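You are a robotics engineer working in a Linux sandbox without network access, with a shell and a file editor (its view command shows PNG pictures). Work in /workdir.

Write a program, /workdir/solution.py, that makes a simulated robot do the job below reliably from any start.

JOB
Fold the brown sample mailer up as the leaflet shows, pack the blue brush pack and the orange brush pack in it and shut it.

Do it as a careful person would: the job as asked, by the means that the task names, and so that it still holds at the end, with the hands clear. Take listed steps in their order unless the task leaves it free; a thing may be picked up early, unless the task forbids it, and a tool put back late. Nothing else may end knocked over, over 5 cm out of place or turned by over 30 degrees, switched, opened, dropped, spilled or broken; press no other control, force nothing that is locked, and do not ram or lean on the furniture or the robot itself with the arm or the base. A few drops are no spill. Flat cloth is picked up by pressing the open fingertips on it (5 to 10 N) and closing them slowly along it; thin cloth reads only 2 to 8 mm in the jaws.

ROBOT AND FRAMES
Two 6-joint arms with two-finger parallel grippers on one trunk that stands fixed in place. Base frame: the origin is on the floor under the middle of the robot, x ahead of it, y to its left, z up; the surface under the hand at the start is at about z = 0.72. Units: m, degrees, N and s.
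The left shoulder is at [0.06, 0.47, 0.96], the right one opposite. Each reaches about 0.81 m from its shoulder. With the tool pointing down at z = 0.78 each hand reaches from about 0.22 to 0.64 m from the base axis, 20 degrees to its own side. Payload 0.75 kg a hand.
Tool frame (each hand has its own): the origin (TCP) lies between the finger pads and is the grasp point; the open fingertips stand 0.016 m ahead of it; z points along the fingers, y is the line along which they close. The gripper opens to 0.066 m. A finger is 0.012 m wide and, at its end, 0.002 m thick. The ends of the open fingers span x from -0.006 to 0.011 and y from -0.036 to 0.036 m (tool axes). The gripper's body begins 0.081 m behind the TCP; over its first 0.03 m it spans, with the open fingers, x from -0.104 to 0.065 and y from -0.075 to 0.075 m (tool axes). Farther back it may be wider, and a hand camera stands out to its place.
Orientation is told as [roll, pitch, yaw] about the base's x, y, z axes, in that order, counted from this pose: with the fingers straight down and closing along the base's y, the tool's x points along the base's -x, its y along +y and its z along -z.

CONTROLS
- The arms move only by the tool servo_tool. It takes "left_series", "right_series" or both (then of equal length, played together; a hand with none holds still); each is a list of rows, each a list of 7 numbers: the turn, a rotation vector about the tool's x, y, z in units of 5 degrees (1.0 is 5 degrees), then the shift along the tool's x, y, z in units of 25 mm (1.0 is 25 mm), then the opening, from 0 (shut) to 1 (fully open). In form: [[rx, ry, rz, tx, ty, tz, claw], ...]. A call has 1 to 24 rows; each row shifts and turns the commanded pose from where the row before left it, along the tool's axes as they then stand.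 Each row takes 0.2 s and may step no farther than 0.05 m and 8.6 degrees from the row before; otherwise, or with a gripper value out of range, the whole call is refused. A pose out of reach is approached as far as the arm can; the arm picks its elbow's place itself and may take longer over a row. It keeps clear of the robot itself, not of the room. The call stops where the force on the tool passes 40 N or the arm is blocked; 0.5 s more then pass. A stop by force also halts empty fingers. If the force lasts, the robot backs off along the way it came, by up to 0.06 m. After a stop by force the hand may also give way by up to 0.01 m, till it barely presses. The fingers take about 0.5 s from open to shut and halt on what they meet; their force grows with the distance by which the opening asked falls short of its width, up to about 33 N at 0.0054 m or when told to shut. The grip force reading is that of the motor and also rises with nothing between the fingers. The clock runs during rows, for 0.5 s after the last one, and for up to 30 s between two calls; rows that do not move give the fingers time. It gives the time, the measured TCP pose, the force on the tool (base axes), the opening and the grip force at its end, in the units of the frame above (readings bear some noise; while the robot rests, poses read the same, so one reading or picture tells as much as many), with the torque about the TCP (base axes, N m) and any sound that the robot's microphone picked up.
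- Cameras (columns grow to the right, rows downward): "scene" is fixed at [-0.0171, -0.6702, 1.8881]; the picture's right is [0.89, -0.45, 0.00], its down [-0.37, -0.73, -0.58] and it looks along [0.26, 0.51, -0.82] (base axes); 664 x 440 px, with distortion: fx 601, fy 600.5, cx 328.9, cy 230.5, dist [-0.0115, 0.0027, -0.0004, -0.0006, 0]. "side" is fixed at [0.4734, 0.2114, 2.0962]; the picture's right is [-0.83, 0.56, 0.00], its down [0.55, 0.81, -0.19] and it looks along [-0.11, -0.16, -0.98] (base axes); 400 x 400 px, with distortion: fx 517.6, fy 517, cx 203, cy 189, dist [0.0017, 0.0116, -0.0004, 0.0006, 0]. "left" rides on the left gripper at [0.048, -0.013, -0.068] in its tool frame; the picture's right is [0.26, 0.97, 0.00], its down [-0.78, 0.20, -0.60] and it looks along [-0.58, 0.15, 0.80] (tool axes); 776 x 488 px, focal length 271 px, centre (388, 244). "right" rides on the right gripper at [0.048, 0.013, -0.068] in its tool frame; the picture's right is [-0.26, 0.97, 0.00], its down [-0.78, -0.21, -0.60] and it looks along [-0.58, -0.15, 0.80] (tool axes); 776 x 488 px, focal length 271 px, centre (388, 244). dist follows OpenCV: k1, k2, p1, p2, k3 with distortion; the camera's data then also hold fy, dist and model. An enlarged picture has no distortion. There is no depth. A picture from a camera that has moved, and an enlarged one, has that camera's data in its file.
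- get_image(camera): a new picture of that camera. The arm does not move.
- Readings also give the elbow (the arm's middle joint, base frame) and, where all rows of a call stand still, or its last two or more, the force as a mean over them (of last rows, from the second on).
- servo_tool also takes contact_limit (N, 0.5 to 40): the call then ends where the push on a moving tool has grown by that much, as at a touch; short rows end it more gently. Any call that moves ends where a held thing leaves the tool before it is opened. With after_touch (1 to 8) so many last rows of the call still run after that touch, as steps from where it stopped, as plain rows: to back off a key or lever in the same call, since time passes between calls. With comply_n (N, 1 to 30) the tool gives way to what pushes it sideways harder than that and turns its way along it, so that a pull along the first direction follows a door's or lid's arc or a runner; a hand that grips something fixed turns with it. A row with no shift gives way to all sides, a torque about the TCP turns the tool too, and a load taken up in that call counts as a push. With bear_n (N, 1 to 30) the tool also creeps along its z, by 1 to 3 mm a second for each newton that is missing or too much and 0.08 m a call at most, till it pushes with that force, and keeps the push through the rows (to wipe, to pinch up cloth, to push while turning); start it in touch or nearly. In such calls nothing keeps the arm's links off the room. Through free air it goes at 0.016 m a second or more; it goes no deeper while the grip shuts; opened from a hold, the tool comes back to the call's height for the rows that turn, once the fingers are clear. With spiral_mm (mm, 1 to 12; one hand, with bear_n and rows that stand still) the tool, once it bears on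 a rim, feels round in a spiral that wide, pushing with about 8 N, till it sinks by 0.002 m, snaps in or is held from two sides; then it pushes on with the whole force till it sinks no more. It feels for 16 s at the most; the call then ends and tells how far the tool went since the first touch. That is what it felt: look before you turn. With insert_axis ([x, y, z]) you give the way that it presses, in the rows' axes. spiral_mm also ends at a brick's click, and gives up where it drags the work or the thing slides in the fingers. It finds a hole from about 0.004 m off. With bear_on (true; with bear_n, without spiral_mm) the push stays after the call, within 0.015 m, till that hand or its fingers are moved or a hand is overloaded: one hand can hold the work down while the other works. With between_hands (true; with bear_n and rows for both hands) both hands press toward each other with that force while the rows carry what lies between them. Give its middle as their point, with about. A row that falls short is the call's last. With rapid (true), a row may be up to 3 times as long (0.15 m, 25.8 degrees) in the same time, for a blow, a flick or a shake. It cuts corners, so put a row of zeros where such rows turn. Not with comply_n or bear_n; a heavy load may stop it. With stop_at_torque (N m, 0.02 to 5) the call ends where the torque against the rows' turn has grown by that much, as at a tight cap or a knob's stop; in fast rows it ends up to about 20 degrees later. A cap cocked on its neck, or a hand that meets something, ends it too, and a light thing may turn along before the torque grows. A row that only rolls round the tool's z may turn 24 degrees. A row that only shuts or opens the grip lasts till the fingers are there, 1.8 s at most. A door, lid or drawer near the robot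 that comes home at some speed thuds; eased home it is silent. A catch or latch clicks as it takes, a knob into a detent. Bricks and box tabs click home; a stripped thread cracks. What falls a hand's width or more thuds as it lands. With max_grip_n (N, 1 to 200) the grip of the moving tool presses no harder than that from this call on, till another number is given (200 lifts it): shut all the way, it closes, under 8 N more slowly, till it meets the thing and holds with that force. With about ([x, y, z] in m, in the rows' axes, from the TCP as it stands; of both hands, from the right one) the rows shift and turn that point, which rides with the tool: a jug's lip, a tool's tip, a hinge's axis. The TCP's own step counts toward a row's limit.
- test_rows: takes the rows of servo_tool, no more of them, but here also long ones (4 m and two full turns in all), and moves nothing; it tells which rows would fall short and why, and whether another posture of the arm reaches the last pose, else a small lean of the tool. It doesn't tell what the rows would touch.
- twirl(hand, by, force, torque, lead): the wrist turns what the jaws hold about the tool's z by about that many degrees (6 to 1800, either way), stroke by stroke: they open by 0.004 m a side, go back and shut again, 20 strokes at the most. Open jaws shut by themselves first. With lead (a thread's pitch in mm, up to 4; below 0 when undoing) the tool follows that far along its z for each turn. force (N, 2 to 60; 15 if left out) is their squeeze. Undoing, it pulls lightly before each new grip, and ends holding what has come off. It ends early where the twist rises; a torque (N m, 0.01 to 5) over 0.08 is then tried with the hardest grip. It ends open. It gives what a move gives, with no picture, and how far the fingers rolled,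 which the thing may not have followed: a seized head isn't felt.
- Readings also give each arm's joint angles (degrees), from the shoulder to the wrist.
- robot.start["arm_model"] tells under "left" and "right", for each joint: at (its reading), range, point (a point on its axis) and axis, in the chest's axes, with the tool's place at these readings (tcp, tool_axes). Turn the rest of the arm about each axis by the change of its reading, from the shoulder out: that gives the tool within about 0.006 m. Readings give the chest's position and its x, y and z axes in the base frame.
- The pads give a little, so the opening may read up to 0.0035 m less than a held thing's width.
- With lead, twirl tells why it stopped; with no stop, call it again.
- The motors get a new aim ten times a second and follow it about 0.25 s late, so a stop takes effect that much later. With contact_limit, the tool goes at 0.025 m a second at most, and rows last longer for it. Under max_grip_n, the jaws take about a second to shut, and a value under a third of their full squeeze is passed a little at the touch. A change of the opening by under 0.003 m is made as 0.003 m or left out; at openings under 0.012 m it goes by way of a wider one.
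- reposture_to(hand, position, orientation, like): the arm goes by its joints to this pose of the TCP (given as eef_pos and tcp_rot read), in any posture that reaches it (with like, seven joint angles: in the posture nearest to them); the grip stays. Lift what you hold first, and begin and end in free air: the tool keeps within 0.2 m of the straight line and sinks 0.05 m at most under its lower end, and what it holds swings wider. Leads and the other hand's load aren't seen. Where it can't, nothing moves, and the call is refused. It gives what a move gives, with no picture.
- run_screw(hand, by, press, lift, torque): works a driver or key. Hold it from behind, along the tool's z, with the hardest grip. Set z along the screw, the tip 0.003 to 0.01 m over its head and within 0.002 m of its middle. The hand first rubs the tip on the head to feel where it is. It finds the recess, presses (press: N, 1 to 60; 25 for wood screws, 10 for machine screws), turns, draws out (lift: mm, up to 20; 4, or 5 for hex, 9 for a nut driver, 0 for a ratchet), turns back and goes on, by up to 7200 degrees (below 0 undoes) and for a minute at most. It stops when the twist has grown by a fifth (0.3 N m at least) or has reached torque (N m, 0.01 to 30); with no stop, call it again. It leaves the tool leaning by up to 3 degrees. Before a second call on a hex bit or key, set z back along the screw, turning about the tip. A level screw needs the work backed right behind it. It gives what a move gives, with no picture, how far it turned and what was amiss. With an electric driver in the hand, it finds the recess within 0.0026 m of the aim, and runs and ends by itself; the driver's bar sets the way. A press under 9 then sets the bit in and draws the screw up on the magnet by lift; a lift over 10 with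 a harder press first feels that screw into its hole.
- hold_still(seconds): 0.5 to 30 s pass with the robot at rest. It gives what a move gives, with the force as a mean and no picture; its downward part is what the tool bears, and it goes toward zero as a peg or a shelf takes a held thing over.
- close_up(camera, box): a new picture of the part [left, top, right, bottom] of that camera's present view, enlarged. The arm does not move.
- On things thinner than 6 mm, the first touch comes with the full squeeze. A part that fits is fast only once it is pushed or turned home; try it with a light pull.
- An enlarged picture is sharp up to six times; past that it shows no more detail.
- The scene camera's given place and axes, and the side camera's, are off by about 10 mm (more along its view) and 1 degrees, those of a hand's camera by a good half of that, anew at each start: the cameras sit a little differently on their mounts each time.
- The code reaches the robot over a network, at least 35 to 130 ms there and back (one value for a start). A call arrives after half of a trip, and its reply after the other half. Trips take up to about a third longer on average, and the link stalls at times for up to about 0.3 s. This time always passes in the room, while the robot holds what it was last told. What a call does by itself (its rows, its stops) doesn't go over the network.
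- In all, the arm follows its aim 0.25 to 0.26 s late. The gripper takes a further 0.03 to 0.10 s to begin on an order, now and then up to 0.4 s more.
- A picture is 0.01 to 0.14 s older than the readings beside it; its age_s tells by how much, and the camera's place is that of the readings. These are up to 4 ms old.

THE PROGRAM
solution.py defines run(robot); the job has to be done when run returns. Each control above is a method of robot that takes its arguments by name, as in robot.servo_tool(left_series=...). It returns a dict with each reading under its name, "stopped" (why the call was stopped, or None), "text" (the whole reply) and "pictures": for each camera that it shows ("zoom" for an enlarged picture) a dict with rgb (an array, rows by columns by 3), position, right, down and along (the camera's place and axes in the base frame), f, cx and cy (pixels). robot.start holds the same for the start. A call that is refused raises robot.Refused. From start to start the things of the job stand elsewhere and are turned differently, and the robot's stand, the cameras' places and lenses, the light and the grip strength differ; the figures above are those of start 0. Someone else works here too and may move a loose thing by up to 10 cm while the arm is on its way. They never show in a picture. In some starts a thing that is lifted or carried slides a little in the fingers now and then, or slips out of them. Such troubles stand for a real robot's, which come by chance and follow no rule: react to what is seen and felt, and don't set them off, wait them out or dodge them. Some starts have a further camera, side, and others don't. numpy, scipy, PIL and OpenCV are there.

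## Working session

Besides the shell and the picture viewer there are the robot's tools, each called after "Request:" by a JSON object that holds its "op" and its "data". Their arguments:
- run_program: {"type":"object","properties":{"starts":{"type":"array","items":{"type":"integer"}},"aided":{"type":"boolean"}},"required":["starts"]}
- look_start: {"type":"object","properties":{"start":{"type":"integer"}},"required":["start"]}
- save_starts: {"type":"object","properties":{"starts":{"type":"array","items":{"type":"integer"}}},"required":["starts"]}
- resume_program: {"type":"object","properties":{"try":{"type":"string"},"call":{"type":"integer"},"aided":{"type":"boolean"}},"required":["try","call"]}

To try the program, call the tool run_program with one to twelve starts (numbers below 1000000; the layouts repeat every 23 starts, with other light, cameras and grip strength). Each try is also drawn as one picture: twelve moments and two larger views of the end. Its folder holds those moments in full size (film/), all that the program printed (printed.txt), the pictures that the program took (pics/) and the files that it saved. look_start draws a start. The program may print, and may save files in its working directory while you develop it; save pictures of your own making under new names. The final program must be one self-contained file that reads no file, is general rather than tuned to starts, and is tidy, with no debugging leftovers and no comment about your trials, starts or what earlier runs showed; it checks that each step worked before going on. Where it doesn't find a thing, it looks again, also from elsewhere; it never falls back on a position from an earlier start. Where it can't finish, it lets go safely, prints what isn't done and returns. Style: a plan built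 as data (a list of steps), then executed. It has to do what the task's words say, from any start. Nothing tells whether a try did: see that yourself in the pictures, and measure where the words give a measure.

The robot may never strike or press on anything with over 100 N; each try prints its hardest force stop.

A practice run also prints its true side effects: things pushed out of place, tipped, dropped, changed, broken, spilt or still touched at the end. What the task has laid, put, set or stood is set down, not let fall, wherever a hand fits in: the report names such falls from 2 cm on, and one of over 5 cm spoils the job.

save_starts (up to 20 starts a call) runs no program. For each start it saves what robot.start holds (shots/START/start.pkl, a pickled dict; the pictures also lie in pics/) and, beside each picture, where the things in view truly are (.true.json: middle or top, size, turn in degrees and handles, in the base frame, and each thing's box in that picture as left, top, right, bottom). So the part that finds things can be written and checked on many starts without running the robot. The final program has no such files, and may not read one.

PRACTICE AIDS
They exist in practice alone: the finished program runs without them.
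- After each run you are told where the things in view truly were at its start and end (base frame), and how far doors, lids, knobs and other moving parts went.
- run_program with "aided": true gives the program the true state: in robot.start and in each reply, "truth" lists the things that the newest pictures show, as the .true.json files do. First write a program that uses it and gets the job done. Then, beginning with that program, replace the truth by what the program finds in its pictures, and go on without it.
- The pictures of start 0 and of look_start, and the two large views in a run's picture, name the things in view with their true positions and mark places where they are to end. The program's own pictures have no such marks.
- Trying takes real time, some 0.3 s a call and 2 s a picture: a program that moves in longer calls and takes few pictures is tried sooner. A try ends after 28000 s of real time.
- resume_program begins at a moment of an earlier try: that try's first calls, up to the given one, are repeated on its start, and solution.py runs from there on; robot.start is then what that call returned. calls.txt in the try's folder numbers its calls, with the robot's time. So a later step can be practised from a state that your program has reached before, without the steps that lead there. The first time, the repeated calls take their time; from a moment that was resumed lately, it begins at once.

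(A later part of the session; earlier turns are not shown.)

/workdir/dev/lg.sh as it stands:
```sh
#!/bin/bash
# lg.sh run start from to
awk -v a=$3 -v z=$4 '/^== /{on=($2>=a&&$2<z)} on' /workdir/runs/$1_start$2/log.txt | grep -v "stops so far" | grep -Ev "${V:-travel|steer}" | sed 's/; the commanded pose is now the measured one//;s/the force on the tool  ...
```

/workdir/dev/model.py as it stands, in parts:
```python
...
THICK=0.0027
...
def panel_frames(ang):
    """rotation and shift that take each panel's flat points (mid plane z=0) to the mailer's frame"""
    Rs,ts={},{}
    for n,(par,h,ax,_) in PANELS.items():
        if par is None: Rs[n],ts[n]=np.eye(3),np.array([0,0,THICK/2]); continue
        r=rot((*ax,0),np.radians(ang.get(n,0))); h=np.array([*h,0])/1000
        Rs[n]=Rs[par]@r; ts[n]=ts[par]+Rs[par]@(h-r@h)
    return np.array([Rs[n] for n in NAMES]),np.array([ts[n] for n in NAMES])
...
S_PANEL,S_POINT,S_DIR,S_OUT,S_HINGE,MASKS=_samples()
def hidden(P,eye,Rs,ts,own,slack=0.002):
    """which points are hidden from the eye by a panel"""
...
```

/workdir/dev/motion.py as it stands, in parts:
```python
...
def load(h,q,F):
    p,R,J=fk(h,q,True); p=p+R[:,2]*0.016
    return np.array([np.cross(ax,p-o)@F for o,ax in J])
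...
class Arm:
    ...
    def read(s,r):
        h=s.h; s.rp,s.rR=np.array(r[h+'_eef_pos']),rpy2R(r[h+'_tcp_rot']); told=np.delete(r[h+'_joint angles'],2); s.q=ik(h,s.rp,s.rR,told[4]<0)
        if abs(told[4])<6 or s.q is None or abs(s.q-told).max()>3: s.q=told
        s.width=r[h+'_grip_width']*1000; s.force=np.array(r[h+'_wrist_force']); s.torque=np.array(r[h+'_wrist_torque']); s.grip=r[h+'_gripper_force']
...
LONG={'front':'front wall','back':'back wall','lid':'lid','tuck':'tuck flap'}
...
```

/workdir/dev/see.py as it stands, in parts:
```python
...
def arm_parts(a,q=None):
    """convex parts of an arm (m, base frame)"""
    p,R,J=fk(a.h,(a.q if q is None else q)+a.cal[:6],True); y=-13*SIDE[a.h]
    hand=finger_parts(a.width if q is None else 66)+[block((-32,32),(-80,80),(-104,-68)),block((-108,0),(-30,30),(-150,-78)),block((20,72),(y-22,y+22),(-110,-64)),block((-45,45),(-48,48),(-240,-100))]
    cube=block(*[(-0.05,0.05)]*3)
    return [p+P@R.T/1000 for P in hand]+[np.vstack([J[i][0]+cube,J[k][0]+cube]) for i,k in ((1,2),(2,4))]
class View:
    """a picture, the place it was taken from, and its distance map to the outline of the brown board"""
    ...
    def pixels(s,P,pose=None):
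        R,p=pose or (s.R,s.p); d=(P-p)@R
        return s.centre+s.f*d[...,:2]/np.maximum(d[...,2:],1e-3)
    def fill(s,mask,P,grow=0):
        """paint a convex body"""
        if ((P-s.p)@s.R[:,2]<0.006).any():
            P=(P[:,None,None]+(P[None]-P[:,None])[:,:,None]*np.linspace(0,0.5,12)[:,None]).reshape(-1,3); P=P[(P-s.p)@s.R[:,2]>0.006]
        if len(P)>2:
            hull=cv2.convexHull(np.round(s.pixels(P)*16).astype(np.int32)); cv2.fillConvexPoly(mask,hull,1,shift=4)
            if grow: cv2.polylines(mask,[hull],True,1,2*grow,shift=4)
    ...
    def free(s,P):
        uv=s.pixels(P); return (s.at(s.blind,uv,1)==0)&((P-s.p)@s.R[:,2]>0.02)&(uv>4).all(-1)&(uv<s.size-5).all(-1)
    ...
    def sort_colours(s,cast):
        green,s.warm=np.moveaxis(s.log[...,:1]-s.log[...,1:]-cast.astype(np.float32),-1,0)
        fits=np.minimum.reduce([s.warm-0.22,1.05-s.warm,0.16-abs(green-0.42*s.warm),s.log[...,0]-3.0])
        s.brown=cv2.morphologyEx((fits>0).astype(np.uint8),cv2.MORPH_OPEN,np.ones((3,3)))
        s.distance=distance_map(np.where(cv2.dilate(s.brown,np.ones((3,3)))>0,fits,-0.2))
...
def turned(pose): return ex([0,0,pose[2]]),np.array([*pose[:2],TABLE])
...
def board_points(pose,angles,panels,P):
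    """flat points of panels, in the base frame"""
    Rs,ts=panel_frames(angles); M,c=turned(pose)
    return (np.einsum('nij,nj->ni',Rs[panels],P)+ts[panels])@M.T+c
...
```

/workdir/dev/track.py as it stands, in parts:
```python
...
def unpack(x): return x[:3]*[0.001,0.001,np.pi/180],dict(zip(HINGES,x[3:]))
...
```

```bash
cd /workdir/dev && W=170 ./lg.sh 056 27 0 30
```

```text
== 0 find the mailer 0.0 0 real 0
scene [ 0.486   0.25   21.0015] 0.90398276 0.9599534
   shot left 126/127 0.16 True
   shot left 123/125 0.16 True
   shot left 147/148 0.19 True
   shot left 115/115 0.12 True
   shot left 139/141 0.18 True
   shot left 278/280 0.18 True
   shot left 116/118 0.19 True
   vs truth [7.7 2.5] -0.2 [-0.  -0.   0.  -1.3 -1.6 -2.  -0.2 -0.   0.  -2.8  7.8  6.9] [ 0.  0.  0.  0.  0.  0.  0.  0.  0.  0. -0.  0.]
   shot right 135/138 0.23 True
   shot right 187/188 0.15 True
   shot right 227/227 0.16 True
   shot right 251/252 0.17 True
   shot right 196/196 0.28 True
   shot right 134/134 0.36 True
   shot right 190/192 0.13 True
   vs truth [ 3.5 -2.8] -1.0 [ 0.8 -0.   0.  -1.3 -1.6 -2.  -0.3 -0.   0.  -2.8  7.8  6.8] [-0.1  0.3 -0.5 -1.3  1.4  1.4 -0.1 -0.3  0.   4.3 -2.2 -4. ]
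== 1 fold the front wall up 63.0 36 real 105
pressed l[-79   0   3] F[ 4 -6 23] w60  |m [0 0] 1 t0 
bite l[-79   0   3] F[ 3 -6 22] w55  |m [-1 -1] 1 t0 
rolled l[-70   0  24] F[-5  3 19] w50 front=51 |m [-1 -1] 1 t0 
let go l[-54   0  58] F[ 0  1 -2] w66 front=25 |m [-2  1] 1 t0 
pressed l[-82 -42   4] F[ 0 -1 11] w66  |m [ 1 -1] 1 t0 
crimp l[-79 -42   4] F[-4  7 14] w57  |m [-1 -1] 1 t0 
crimp l[-78 -42   5] F[-5  5 13] w50 front=31 |m [ 0 -1] 1 t0 
  ! stopped in row 3 (left hand): the held thing left the tool
crimp l[-73 -43   6] F[-4  3 13] w41 front=45 |m [-1 -2] 1 t0 
  ! stopped in row 3 (left hand): the held thing left the tool
crimp l[-69 -43   6] F[-4  4 13] w31 front=56 |m [-1 -2] 0 t0 
  ! stopped in row 3 (left hand): the held thing left the tool
crimp l[-63 -42   4] F[-3  4 11] w21 front=67 |m [-2 -2] 0 t0 
crimp l[-58 -42   4] F[-4  2 11] w12 front=76 |m [-2 -2] 0 t0 
crimp l[-56 -41   4] F[-4  4 12] w4 front=84 |m [-3 -1] 0 t0 
pinched l[-55 -42   4] F[-5  3 11] w3  |m [-3 -1] 0 t0 
carried to [ 0.335  0.18  -2.   ] l[-48 -44   4] F[ 3 -3 -1] w3  |m [ 4 -3] 1 t0 
over l[-42 -41   8] F[-7  4 12] w9 front=128 |m [ 3 -4] 1 t0 
off l[-50 -42   4] F[ 4 -3  4] w41 front=72 fearL=-1 fearR=-1 |m [11 -5] 1 t0 
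== 2 lift a back ear 161.7 84 real 305
pressed l[ 81 115   2] F[ 5 -1 23] w55  |m [0 0] 1 t0 
bite l[ 81 114   2] F[ 7 -3 22] w51  |m [0 0] 1 t0 
rolled l[ 81 109  20] F[-1  4 19] w44 bearL=48 |m [0 0] 1 t0 
let go l[80 93 54] F[-1  1 -1] w66 bearL=24 |m [0 0] 1 t0 
== 3 raise the back wall 207.3 106 real 392
before l[ 97 135  34] F[-4  0  1] w66  |m [0 0] 1 t0 
ear gripped l[99 99 15] F[-1  0  1] w2 bearL=44 |m [0 0] 1 t2 
roll l[ 39 103  49] F[-3 -3  5] w2 back=101 bearL=-2 outerR=-3 innerR=1 |m [-2  0] 1 t1 
rest l[ 71 103  44] F[ 2 -1 -2] w40 back=50 bearL=12 outerR=-1 |m [-1  0] 1 t0 
== 4 crease the back wall 244.9 121 real 473
wall gripped l[88 80 44] F[3 1 0] w2 back=48 lid=2 bearL=8 wingL=2 innerR=0 |m [0 0] 1 t0 
roll l[26 79 52] F[-2  3  8] w2 back=119 bearL=4 topL=1 outerR=0 |m [2 0] 1 t0 
open l[ 3 85 39] F[0 0 0] w51 back=120 lid=1 bearL=3 |m [0 0] 1 t0 
push l[-1 85 24] F[2 1 6] w51 back=135 bearL=-0 |m [ 0 -1] 1 t0 
pressed l[-5 86 19] F[ 5  0 12] w52 back=143 bearL=-19 bearR=-17 |m [ 0 -1] 1 t0 
off l[39 84 52] F[-3  0  2] w55 back=84 bearL=-2 bearR=-7 |m [-1 -1] 2 t0 
== 5 bring the mailer near 298.8 146 real 581
front gripped l[-62  55  44] F[-1  1  3] w2 front=81 back=78 |m [-3 -3] 1 t0 
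carried to [0.345 0.12  0.   ] l[-53  57  45] F[-2  4  4] w2 front=87 |m [3 0] 1 t0 
== 6 turn the right back ear in 323.5 160 real 626
start r[  80 -158   48] F[-2 -1  2] w0  |m [0 0] 1 t0 
ear in r[ 39 -56  28] F[-3 -4  2] w0 back=69 bearR=156 |m [0 0] 1 t0 
ear done r[  14 -140  108] F[ 1  2 -3] w0 bearR=91 |m [ 1 -1] 1 t0 
== 7 turn the right front ear in 366.9 176 real 739
start r[ -80 -159   48] F[-2 -2  2] w0  |m [0 0] 1 t0 
ear in r[-31 -56  25] F[-1 -3  2] w0 fearR=157 |m [0 0] 1 t0 
ear done r[ -15 -141  109] F[ 1  1 -2] w0 fearR=92 |m [0 0] 1 t0 
== 8 turn the left back ear in 401.7 189 real 833
front gripped r[-64 -54  45] F[-1 -3  2] w2 front=82 back=71 |m [-5  1] 1 t0 
start l[ 81 158  48] F[-2  1  2] w0 front=88 |m [0 0] 1 t0 
ear in l[39 57 27] F[-3  2  2] w0 back=69 bearL=158 |m [ 1 -1] 1 t0 
ear done l[ 17 138 110] F[ 2 -1 -3] w0 bearL=93 |m [ 1 -1] 1 t0 
== 9 turn the left front ear in 467.9 219 real 1003
   refused it found no way there; nothing moved
start l[-82 158  49] F[-1  1  2] w0  |m [0 0] 1 t0 
ear in l[-30  55  26] F[ 3  0 -3] w0 fearL=157 |m [1 0] 1 t0 
ear done l[-14 140 111] F[ 2 -1 -2] w0 fearL=92 |m [1 0] 1 t0 
== 10 raise the left outer wall 513.4 236 real 1126
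before l[-25 217  35] F[-2  0  2] w66  |m [ 4 -1] 1 t18 
in l[-22 185  35] F[-1  1  3] w66  |m [ 4 -1] 1 t18 
up l[  6  75 118] F[-1  2 -3] w66 front=87 outerL=89 topL=4 innerL=3 |m [ 4 -6] 0 t0 
raised l[  5 223 172] F[ 0 -1 -3] w66 back=70 outerL=46 topL=1 innerL=1 |m [ 3 -6] 0 t0 
== 11 roll the left wall in 541.7 248 real 1199
pushed l[ 41  69 157] F[ 5  0 -1] w0 back=93 lid=4 |m [-1  0] 2 t0 
before l[  2 241  47] F[-2  1  2] w32 back=84 lid=1 |m [0 0] 1 t0 
    roll l[10 75 56] F[-1  2 -1] w47 front=86.6 back=84.5 fearL=94.8 bearL=92.6 outerL=90.6 topL=80.0 innerL=10.8 g1 
    roll l[13 82 23] F[-1  4  4] w27 front=86.7 back=85.0 fearL=93.4 bearL=91.9 outerL=90.5 topL=94.6 innerL=65.7 g2 
    roll l[13 90 23] F[ 3 -2 -2] w9 front=86.7 back=84.6 fearL=89.8 bearL=89.8 outerL=90.3 topL=68.8 innerL=111.2 g14 
  ! heard: click
    wrung 0 l[12 94 24] F[-2  6  7] w17 front=86.8 back=84.6 fearL=90.0 bearL=90.0 outerL=90.4 topL=81.0 innerL=99.4 g19 
    eased l[12 94 22] F[-1  2  2] w23 front=87.4 back=88.0 fearL=89.4 bearL=89.4 outerL=89.6 topL=80.5 innerL=98.7 g1 
side done l[ -5  86 119] F[-1  0 -2] w31 front=88 back=88 fearL=89 bearL=89 outerL=90 topL=80 innerL=99 |m [-2  1] 1 t0 
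== 12 raise the right outer wall 614.2 283 real 1389
front gripped l[-52  54  45] F[-1  2  1] w2  |m [ 2 -1] 1 t0 
before r[ -24 -218   36] F[-2 -1  2] w66 front=89 |m [5 1] 1 t17 
in r[ -25 -186   34] F[-1 -1  2] w66  |m [5 1] 1 t17 
up r[  7 -75 117] F[-2 -3  1] w66 outerR=89 topR=4 innerR=3 |m [3 5] 2 t3 
raised r[   6 -221  174] F[ 0  1 -2] w66 topR=1 innerR=1 |m [1 4] 2 t2 
== 13 draw the mailer near 669.2 310 real 1498
carried to [0.34 0.05 4.  ] l[-53  54  46] F[-1  4  3] w2 lid=-1 |m [ 1 -2] 1 t2 
== 14 roll the right wall in 676.7 315 real 1518
before r[   3 -240   47] F[-2  0  2] w32 outerR=46 |m [ 0 -1] 1 t1 
    roll r[ 15 -75  58] F[-2 -6  5] w47 front=87.7 back=88.8 fearR=91.2 bearR=90.7 outerR=90.4 topR=77.4 innerR=10.2 g1 
    roll r[ 16 -82  24] F[-1 -4  4] w27 front=87.7 back=88.8 fearR=90.4 bearR=90.4 outerR=90.4 topR=99.3 innerR=59.6 g1 
    roll r[ 15 -90  26] F[ 3  4 -1] w9 front=87.7 back=88.8 fearR=89.8 bearR=89.8 outerR=90.3 topR=68.9 innerR=111.1 g17 
  ! heard: click
    wrung 0 r[ 14 -94  25] F[-2 -7  3] w16 front=87.6 back=88.8 fearR=90.0 bearR=90.0 outerR=90.4 topR=81.9 innerR=98.5 g21 
    eased r[ 13 -94  23] F[-1 -2  1] w22 front=88.7 back=88.8 fearR=89.4 bearR=89.4 outerR=89.6 topR=81.5 innerR=97.7 g0 
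side done r[ -7 -87 117] F[ 0  0 -2] w32 fearR=89 bearR=89 outerR=90 topR=82 innerR=98 |m [ 1 -1] 2 t2 
== 15 make room for packing 721.2 335 real 1640
carried to [0.345 0.15  2.   ] l[-55  57  45] F[ 3 -3 -2] w2 back=89 |m [-1  1] 0 t1 
== 16 pack the blue brush pack 724.8 336 real 1650
pack gripped r[ 162 -405   12] F[-2 -2  4] w37  |m [0 0] 1 t0 
pack down r[ 24 -38  45] F[-2 -5  1] w37  |m [10  4] -4 t0 
pack in r[  7 -38 136] F[ 1  3 -2] w45  |m [10  4] -4 t0 
   pack at [32.  2. 12.] 81 0
== 17 pack the orange brush pack 767.3 359 real 1722
pack gripped r[ 252 -346   12] F[-1 -1  2] w37  |m [0 0] 1 t0 
pack down r[-12 -40  43] F[ 0 -1  1] w37  |m [0 0] 1 t0 
pack in r[-29 -39 133] F[ 0  0 -2] w45  |m [-2  0] 1 t0 
   pack at [-15.   4.  22.] 87 36
== 18 fold the tuck flap 802.5 378 real 1781
front gripped l[-52  52  51] F[-2  2  2] w2  |m [0 0] 0 t0 
flap gripped r[ 55 -60 190] F[-2 -4  2] w2 lid=-2 tuck=1 |m [-1  1] 2 t0 
flap folded r[ 21 -60 153] F[-1 -2  1] w2 lid=5 tuck=110 |m [0 2] 2 t0 
flap done r[  17 -119  205] F[ 1  3 -2] w30 lid=1 tuck=63 |m [-1  2] 2 t0 
== 19 fold the right wing 863.6 410 real 1936
wing in r[ 50 -59 120] F[-2 -3  2] w66 wingR=130 |m [1 0] 1 t1 
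wing over r[ 46 -44 120] F[-2 -4  2] w19 lid=-0 wingR=157 |m [1 1] 2 t0 
wing done r[  43 -150  161] F[ 2  2 -3] w66 lid=-1 wingR=90 |m [0 0] 1 t0 
== 20 fold the left wing 888.8 421 real 2010
front gripped r[-51  22  54] F[ 0 -2  3] w2  |m [3 3] 1 t0 
wing in l[ 51  59 121] F[-3  2  2] w66 back=90 tuck=66 wingL=132 |m [ 0 -1] 1 t1 
wing over l[ 47  45 122] F[3 2 0] w20 back=89 wingL=157 |m [ 0 -1] 1 t0 
wing done l[ 45 149 163] F[ 2  1 -2] w66 wingL=90 |m [-1 -2] 1 t0 
== 21 shut the lid 938.3 449 real 2134
vee l[ 43  45 156] F[ 5 -1 -2] w55 back=90 lid=2 tuck=67 wingR=89 |m [ 2 -4] 2 t0 
shut6 l[  3  44 135] F[ 4 -1  1] w44 back=91 lid=21 tuck=110 |m [-3 -4] 3 t0 
shut8 l[-12  44 110] F[ 1 -2  6] w36 lid=42 tuck=130 |m [-9 -2] -5 t0 
shut10 l[-23  43  87] F[1 0 0] w36 lid=61 |m [-8 -3] -5 t0 
shut12 l[-44  45  78] F[-1  0  4] w66 lid=76 tuck=101 |m [-10  -2] -3 t0 
shut14 l[-49  45  69] F[-3  0  7] w66 lid=91 tuck=88 |m [-10  -2] -3 t0 
pressed l[-49  45  69] F[1 0 8] w66  |m [-10  -2] -3 t0 
shut l[-51  45 128] F[ 2  0 -2] w66  |m [-10  -2] -3 t0 
later l[-12 -10 102] F[-2  2  1] w66  |m [0 0] 1 t0 
end 979.6 468 real 2212
```

```bash
cd /workdir/runs/056_start27 && ls pics | tr '\n' ' ' | cut -c1-2500; echo; ls k*.pkl | tr '\n' ' '; cat pics/$(ls pics | grep json | sed -n 20p); head -50 calls.txt | tail -12; python3 -c "
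import pickle
k=pickle.load(open('k084.pkl','rb')) if __import__('os').path.exists('k084.pkl') else None
import glob
for f in sorted(glob.glob('k*.pkl'))[15:]:
    k=pickle.load(open(f,'rb')); print(f,k['cam'],k['tag'],k['wanted'],end='; ')
print(); print(k['T'].keys()); print(k['T']['']); print(k['T']['blue brush pack']); print(k['T']['lid'])
"
```

```text
000_left.json 000_left.png 000_right.json 000_right.png 000_scene.json 000_scene.png 000_side.json 000_side.png 006_scene.json 006_scene.png 008_left.json 008_left.png 010_left.json 010_left.png 013_left.json 013_left.png 015_left.json 015_left.png 018_left.json 018_left.png 020_left.json 020_left.png 023_left.json 023_left.png 026_right.json 026_right.png 029_right.json 029_right.png 031_right.json 031_right.png 035_right.json 035_right.png 037_right.json 037_right.png 040_right.json 040_right.png 042_right.json 042_right.png 064_left.json 064_left.png 103_left.json 103_left.png 105_left.json 105_left.png 131_left.json 131_left.png 149_left.json 149_left.png 175_left.json 175_left.png 178_left.json 178_left.png 193_right.json 193_right.png 208_right.json 208_right.png 211_right.json 211_right.png 224_right.json 224_right.png 226_right.json 226_right.png 232_right.json 232_right.png 242_left.json 242_left.png 256_left.json 256_left.png 258_left.json 258_left.png 275_left.json 275_left.png 277_left.json 277_left.png 290_left.json 290_left.png 305_left.json 305_left.png 324_left.json 324_left.png 327_left.json 327_left.png 333_left.json 333_left.png 343_right.json 343_right.png 356_right.json 356_right.png 361_right.json 361_right.png 378_right.json 378_right.png 382_right.json 382_right.png 391_right.json 391_right.png 392_scene.json 392_scene.png 395_right.json 395_right.png 400_right.json 400_right.png 407_right.json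 407_right.png 410_right.json 410_right.png 411_scene.json 411_scene.png 414_right.json 414_right.png 419_right.json 419_right.png 426_right.json 426_right.png 432_left.json 432_left.png 443_right.json 443_right.png 460_right.json 460_right.png 471_right.json 471_right.png 480_right.json 480_right.png 490_left.json 490_left.png 500_left.json 500_left.png 518_left.json 518_left.png 520_left.json 520_left.png 

k005.pkl k007.pkl k009.pkl k011.pkl k013.pkl k015.pkl k017.pkl k019.pkl k022.pkl k024.pkl k026.pkl k029.pkl k031.pkl k033.pkl k035.pkl k051.pkl k082.pkl k084.pkl k106.pkl k121.pkl k144.pkl k146.pkl k160.pkl k173.pkl k176.pkl k187.pkl k189.pkl k195.pkl k204.pkl k217.pkl k219.pkl k234.pkl k236.pkl k248.pkl k262.pkl k280.pkl k283.pkl k289.pkl k298.pkl k310.pkl k315.pkl k331.pkl k335.pkl k343.pkl k344.pkl k347.pkl k352.pkl k359.pkl k362.pkl k363.pkl k366.pkl k371.pkl k378.pkl k384.pkl k394.pkl k410.pkl k421.pkl k429.pkl k439.pkl k449.pkl k466.pkl k468.pkl {"position": [0.4484, 0.3693, 0.8459], "right": [0.0486, 0.4555, -0.8889], "down": [0.9958, 0.0475, 0.0788], "along": [0.0781, -0.889, -0.4512], "f": 271.1, "cx": 388.0, "cy": 244.0, "age_s": 0.091}39 69.3 s servo_tool
40 70.6 s servo_tool
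41 71.8 s servo_tool
42 73.5 s servo_tool
43 74.7 s servo_tool
44 80.8 s servo_tool
45 86.2 s servo_tool
46 88.1 s servo_tool
47 90.7 s hold_still
48 93.2 s servo_tool
49 94.8 s servo_tool
50 97.5 s reposture_to
k051.pkl left 1 ('front',); k082.pkl left 1 ('front',); k084.pkl left 1 ('front',); k106.pkl left 2 ('bearL',); k121.pkl left 3 ('back', 'bearL'); k144.pkl left 4 ('back', 'lid', 'front'); k146.pkl left 4 ('back', 'lid', 'front'); k160.pkl right 5 ('back', 'bearR'); k173.pkl right 6 ('bearR', 'back'); k176.pkl right 6 ('bearR', 'back'); k187.pkl right 7 ('fearR', 'front'); k189.pkl right 7 ('fearR', 'front'); k195.pkl right 8 ('front',); k204.pkl left 8 ('back',); k217.pkl left 8 ('bearL', 'back'); k219.pkl left 8 ('bearL', 'back'); k234.pkl left 9 ('fearL', 'front'); k236.pkl left 9 ('fearL', 'front'); k248.pkl left 10 ('outerL',); k262.pkl left 11 ('back',); k280.pkl left 11 ('outerL', 'topL', 'innerL'); k283.pkl left 11 ('outerL', 'topL', 'innerL'); k289.pkl left 12 ('front',); k298.pkl right 12 ('back',); k310.pkl right 12 ('outerR',); k315.pkl right 13 ('back',); k331.pkl right 14 ('outerR', 'topR', 'innerR'); k335.pkl right 14 ('outerR', 'topR', 'innerR'); k343.pkl right 16 ('back', 'lid'); k344.pkl scene 16 ('back', 'lid'); k347.pkl right 16 ('blue brush pack',); k352.pkl right 16 ('blue brush pack',); k359.pkl right 16 ('blue brush pack',); k362.pkl right 17 ('back', 'lid'); k363.pkl scene 17 ('back', 'lid'); k366.pkl right 17 ('orange brush pack',); k371.pkl right 17 ('orange brush pack',); k378.pkl right 17 ('orange brush pack',); k384.pkl left 18 ('front',); k394.pkl right 18 ('back',); k410.pkl right 18 ('tuck', 'lid'); k421.pkl right 19 ('wingR', 'lid'); k429.pkl right 20 ('front',); k439.pkl left 20 ('back',); k449.pkl left 20 ('wingL', 'lid'); k466.pkl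 left 21 ('lid', 'tuck'); k468.pkl left 21 ('lid', 'tuck'); 
dict_keys(['', 'blue brush pack', 'inside', 'orange brush pack', 'front wall', 'left front ear', 'left outer wall', 'right front ear', 'back wall', 'right outer wall', 'left wall top', 'left back ear', 'right wall top', 'left inner wall', 'right back ear', 'right inner wall', 'left lid wing', 'blue work t-shirt', 'black sample tray', 'lid', 'tuck flap', 'right lid wing', 'mailer leaflet'])
{'name': 'brown sample mailer', 'centre': [0.337, 0.159, 0.721], 'size': [0.186, 0.103, 0.003], 'yaw': -98.0, 'tilt': 0, 'foot_top_z': [0.72, 0.723]}
{'name': 'blue brush pack', 'centre': [0.359, 0.152, 0.732], 'size': [0.135, 0.038, 0.018], 'yaw': -104.0, 'tilt': 0, 'foot_top_z': [0.723, 0.741]}
{'name': 'brown sample mailer lid', 'centre': [0.337, 0.159, 0.782], 'moves': 'turns', 'axis': [-0.15, -0.99, 0.0], 'pivot': [0.386, 0.152, 0.784], 'now': 91.4, 'shut_open': [90.0, 0.0]}
```

```bash
cd /workdir/dev && cat mont.py; cd ../runs/056_start27/pics && python3 /workdir/dev/mont.py 3 520 064_left.png 131_left.png 175_left.png 208_right.png 256_left.png 290_left.png 324_left.png 378_right.png 395_right.png 410_right.png 471_right.png 518_left.png
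```

```text
import sys,glob
from PIL import Image, ImageDraw
import numpy as np
def mont(files,out,cols=3,w=520):
    ims=[]
    for f in files:
        im=Image.open(f).convert('RGB'); h=int(w*488/776); s=min(w/im.width,h/im.height)
        c=Image.new('RGB',(w,h)); c.paste(im.resize((int(im.width*s),int(im.height*s)),Image.LANCZOS),(0,0)); ImageDraw.Draw(c).text((3,3),f.split('/')[-1],fill=(255,255,0)); ims.append(np.asarray(c))
    while len(ims)%cols: ims.append(ims[0]*0)
    Image.fromarray(np.vstack([np.hstack(ims[i:i+cols]) for i in range(0,len(ims),cols)])).save(out)
if __name__=='__main__':
    mont(sys.argv[3:],'/workdir/pics/m.png',int(sys.argv[1]),int(sys.argv[2]))
```

View /workdir/pics/m.png

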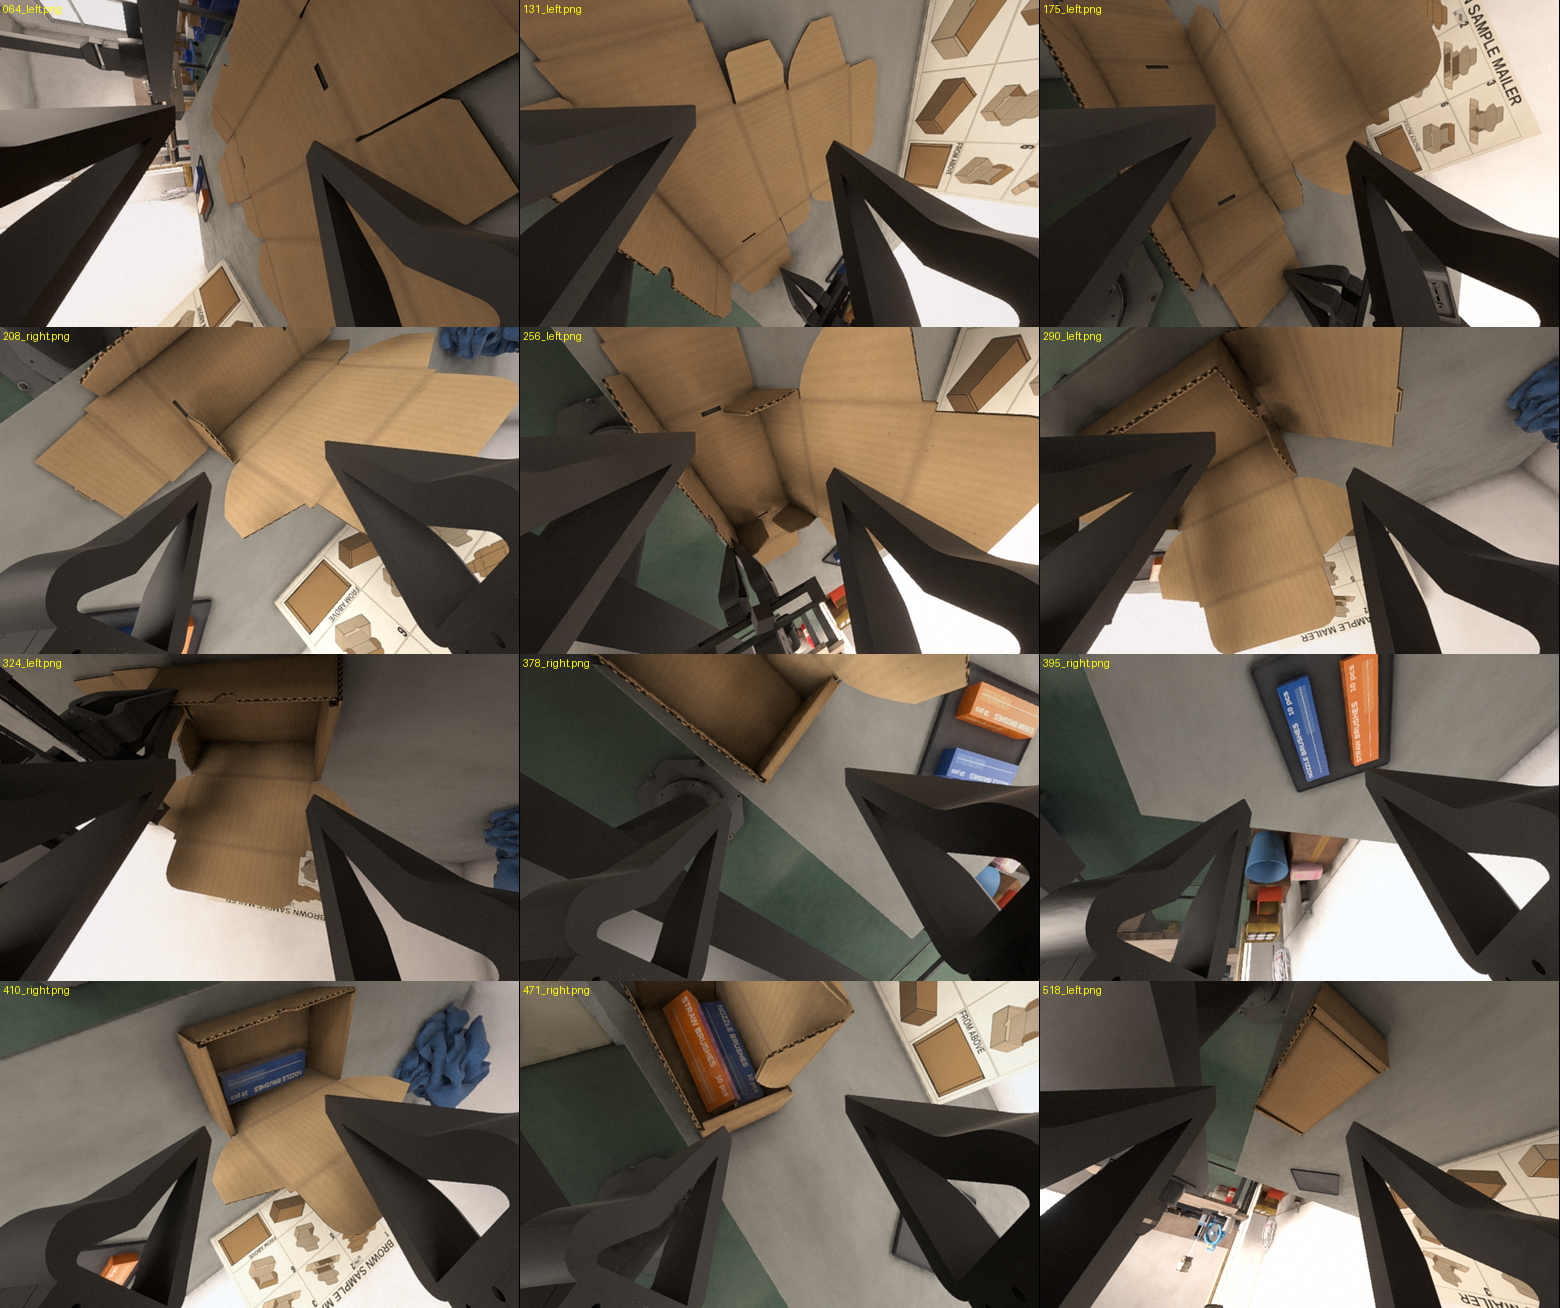

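```bash
cd /workdir/dev && cat > data.py <<'E'
import sys,os,glob,time
for _f in ('lib0','kin','model','motion','plan','see','look','track','steps'): exec(compile(open(f'/workdir/dev/{_f}.py').read(),_f,'exec'))
def records(d):
    ks=sorted(glob.glob(d+'/k*.pkl')); ps=[p for p in sorted(glob.glob(d+'/pics/*.png'),key=lambda p:int(os.path.basename(p).split('_')[0])) if not os.path.basename(p).startswith('000')]
    out=[]
    for k,p in zip(ks,ps):
        k=pickle.load(open(k,'rb')); assert k['cam'] in p,(k['cam'],p); k['file']=p; out.append(k)
    return out
def truth_state(k):
    m=k['T']['']; g=k['gauge'] if k['gauge'] is not None else np.zeros(3)
    return np.r_[(np.array(m['centre'][:2])+g[:2])*1000,(m['yaw']+90+g[2]+180)%360-180,[k['T'][LONG[n]]['now'] if LONG[n] in k['T'] else 0 for n in HINGES]]
def view_of(k):
    v=View(dict(rgb=np.array(Image.open(k['file']).convert('RGB')),f=k['f'],cx=k['centre'][0],cy=k['centre'][1]),k['R'],k['p']); arms={}
    for h,d in k['arms'].items(): a=Arm(h); a.__dict__.update(d); arms[h]=a
    h=k['cam']
    if h=='scene':
        for a in arms.values():
            for P in arm_parts(a): v.fill(v.blind,P,6)
        cast=v.cast()
    else:
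        for P in arm_parts(arms[h])[:4]+arm_parts(arms[OTHER[h]]): v.fill(v.blind,P,4)
        cast=arms[h].cast
    v.sort_colours(np.array([0.05,0.1]) if cast is None else cast); v.arms=arms; v.cam=h
    return v
E
cat > t20.py <<'E'
exec(open('data.py').read())
for d in sorted(glob.glob('/workdir/runs/056_*')):
    R=records(d); last={}
    print(d,len(R))
    for k in R:
        for n in ('blue brush pack','orange brush pack','black sample tray'):
            if n in k['T']:
                c=np.array(k['T'][n]['centre'])
                if n in last and np.linalg.norm(c-last[n])>0.006 and k['tag']<18: print('  ',k['tag'],k['call'],n,last[n],c)
                last[n]=c
        x=truth_state(k)
        if k['tag']==0:
            if 'm' in last and np.linalg.norm(np.array(k['T']['']['centre'])-last['m'])>0.004: print('  mailer moved',k['call'])
            last['m']=np.array(k['T']['']['centre'])
E
python3 t20.py
```

```text
/workdir/runs/056_start23 68
   16 366 blue brush pack [ 0.359 -0.284  0.733] [ 0.363 -0.023  0.729]
   16 384 blue brush pack [ 0.367 -0.024  0.729] [0.374 0.146 0.732]
   17 402 orange brush pack [ 0.427 -0.327  0.733] [0.328 0.143 0.732]
/workdir/runs/056_start25 67
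   16 395 blue brush pack [ 0.433 -0.062  0.733] [0.381 0.153 0.732]
   17 415 orange brush pack [ 0.418 -0.144  0.733] [0.338 0.168 0.74 ]
/workdir/runs/056_start27 62
   16 359 blue brush pack [ 0.534 -0.282  0.733] [0.375 0.154 0.732]
   17 378 orange brush pack [ 0.601 -0.239  0.733] [0.339 0.16  0.742]
/workdir/runs/056_start29 43
/workdir/runs/056_start31 73
   16 403 blue brush pack [ 0.56  -0.065  0.733] [0.398 0.145 0.732]
   17 421 orange brush pack [ 0.478 -0.062  0.733] [0.355 0.146 0.732]
/workdir/runs/056_start34 64
   16 374 blue brush pack [ 0.395 -0.181  0.733] [0.378 0.145 0.732]
   17 394 orange brush pack [ 0.406 -0.105  0.733] [0.335 0.146 0.732]
/workdir/runs/056_start40 42
/workdir/runs/056_start45 71
   16 416 blue brush pack [ 0.439 -0.036  0.733] [0.386 0.147 0.732]
   17 436 orange brush pack [ 0.423 -0.116  0.733] [0.347 0.151 0.732]
```

```bash
cd /workdir/runs && for d in 056_*; do echo $d; grep -m2 -E "^(pressed|down)" $d/log.txt | cut -c1-100; done; grep -il "someone\|moved by" */printed.txt */*.txt 2>/dev/null | head; ls 056_start40; cat 056_start40/printed.txt | head -20
```

```text
056_start23
pressed l[-78  -1   3] F[ 0 -3 26] w60  |m [1 0] 0 t0 
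pressed l[-83 -44   5] F[-1  0 12] w66  |m [ 0 -2] 0 t0 
056_start25
pressed l[-80   1   2] F[-1  0 25] w60  |m [0 0] -0 t0 
pressed l[-84  42   4] F[-1  0 13] w66  |m [0 0] -0 t0 
056_start27
pressed l[-79   0   3] F[ 4 -6 23] w60  |m [0 0] 1 t0 
pressed l[-82 -42   4] F[ 0 -1 11] w66  |m [ 1 -1] 1 t0 
056_start29
pressed l[-81   2   2] F[ 0  1 24] w60  |m [1 1] 0 t0 
pressed l[-83  43   4] F[ 2  0 17] w66  |m [0 0] 0 t0 
056_start31
pressed l[-79  -1   1] F[ 2 -4 23] w60  |m [0 0] -0 t0 
pressed l[-82 -42   2] F[ 1 -3 12] w66  |m [0 0] -0 t0 
056_start34
down l[-115   -1    3] F[2 0 8] w0  |m [0 0] 0 t0 
pressed l[-78   1   2] F[ 0 -1 18] w60  |m [0 0] 0 t0 
056_start40
056_start45
pressed l[-79   0   2] F[ 1 -2 18] w60  |m [0 0] -1 t0 
pressed l[-82  42   3] F[ 2  1 14] w66  |m [0 0] -1 t0 
calls.txt
film
film.png
k005.pkl
k007.pkl
k009.pkl
k011.pkl
k013.pkl
k015.pkl
k017.pkl
k019.pkl
k021.pkl
k023.pkl
k025.pkl
k027.pkl
k037.pkl
k039.pkl
k044.pkl
k046.pkl
k048.pkl
k050.pkl
k052.pkl
k054.pkl
k056.pkl
k058.pkl
k060.pkl
k062.pkl
k064.pkl
k066.pkl
k076.pkl
k078.pkl
k083.pkl
k085.pkl
k087.pkl
k089.pkl
k091.pkl
k093.pkl
k095.pkl
k097.pkl
k099.pkl
k101.pkl
k103.pkl
k105.pkl
k115.pkl
k117.pkl
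log.txt
pics
printed.txt
solution.py
```

```bash
cd /workdir/dev && cat > t21.py <<'E'
exec(open('data.py').read())
def corners(x):
    pose,ang=unpack(x); lift=np.array([0,0,THICK/2]); return [board_points(pose,ang,S_PANEL,S_POINT+s*lift) for s in (1,-1)]
def overlay(v,x,zoom=2,col=(0,255,0),im=None):
    if im is None: im=cv2.resize(v.rgb,None,fx=zoom,fy=zoom,interpolation=cv2.INTER_CUBIC)
    pose,ang=unpack(x); Rs,ts=panel_frames(ang); M,c=turned(pose)
    for W in corners(x):
        ok=v.free(W)&~hidden((W-c)@M,(v.p-c)@M,Rs,ts,S_PANEL,0.003)
        for u,hg in zip(v.pixels(W[ok]),S_HINGE[ok]): cv2.circle(im,tuple(np.round((u*zoom+(zoom-1)/2)*16).astype(int)),16,col if hg<0 else (255,0,255),-1,cv2.LINE_AA,4)
    return im
if __name__=='__main__':
    R=records('/workdir/runs/056_start27'); ims=[]
    for k in R:
        if os.path.basename(k['file'])[:3] in sys.argv[1:]:
            ims.append(overlay(view_of(k),truth_state(k))[:640,150:1350])
    Image.fromarray(np.vstack(ims)).save('/workdir/pics/m.png')
E
python3 t21.py 256 324 518
```

```text
(no output)
```

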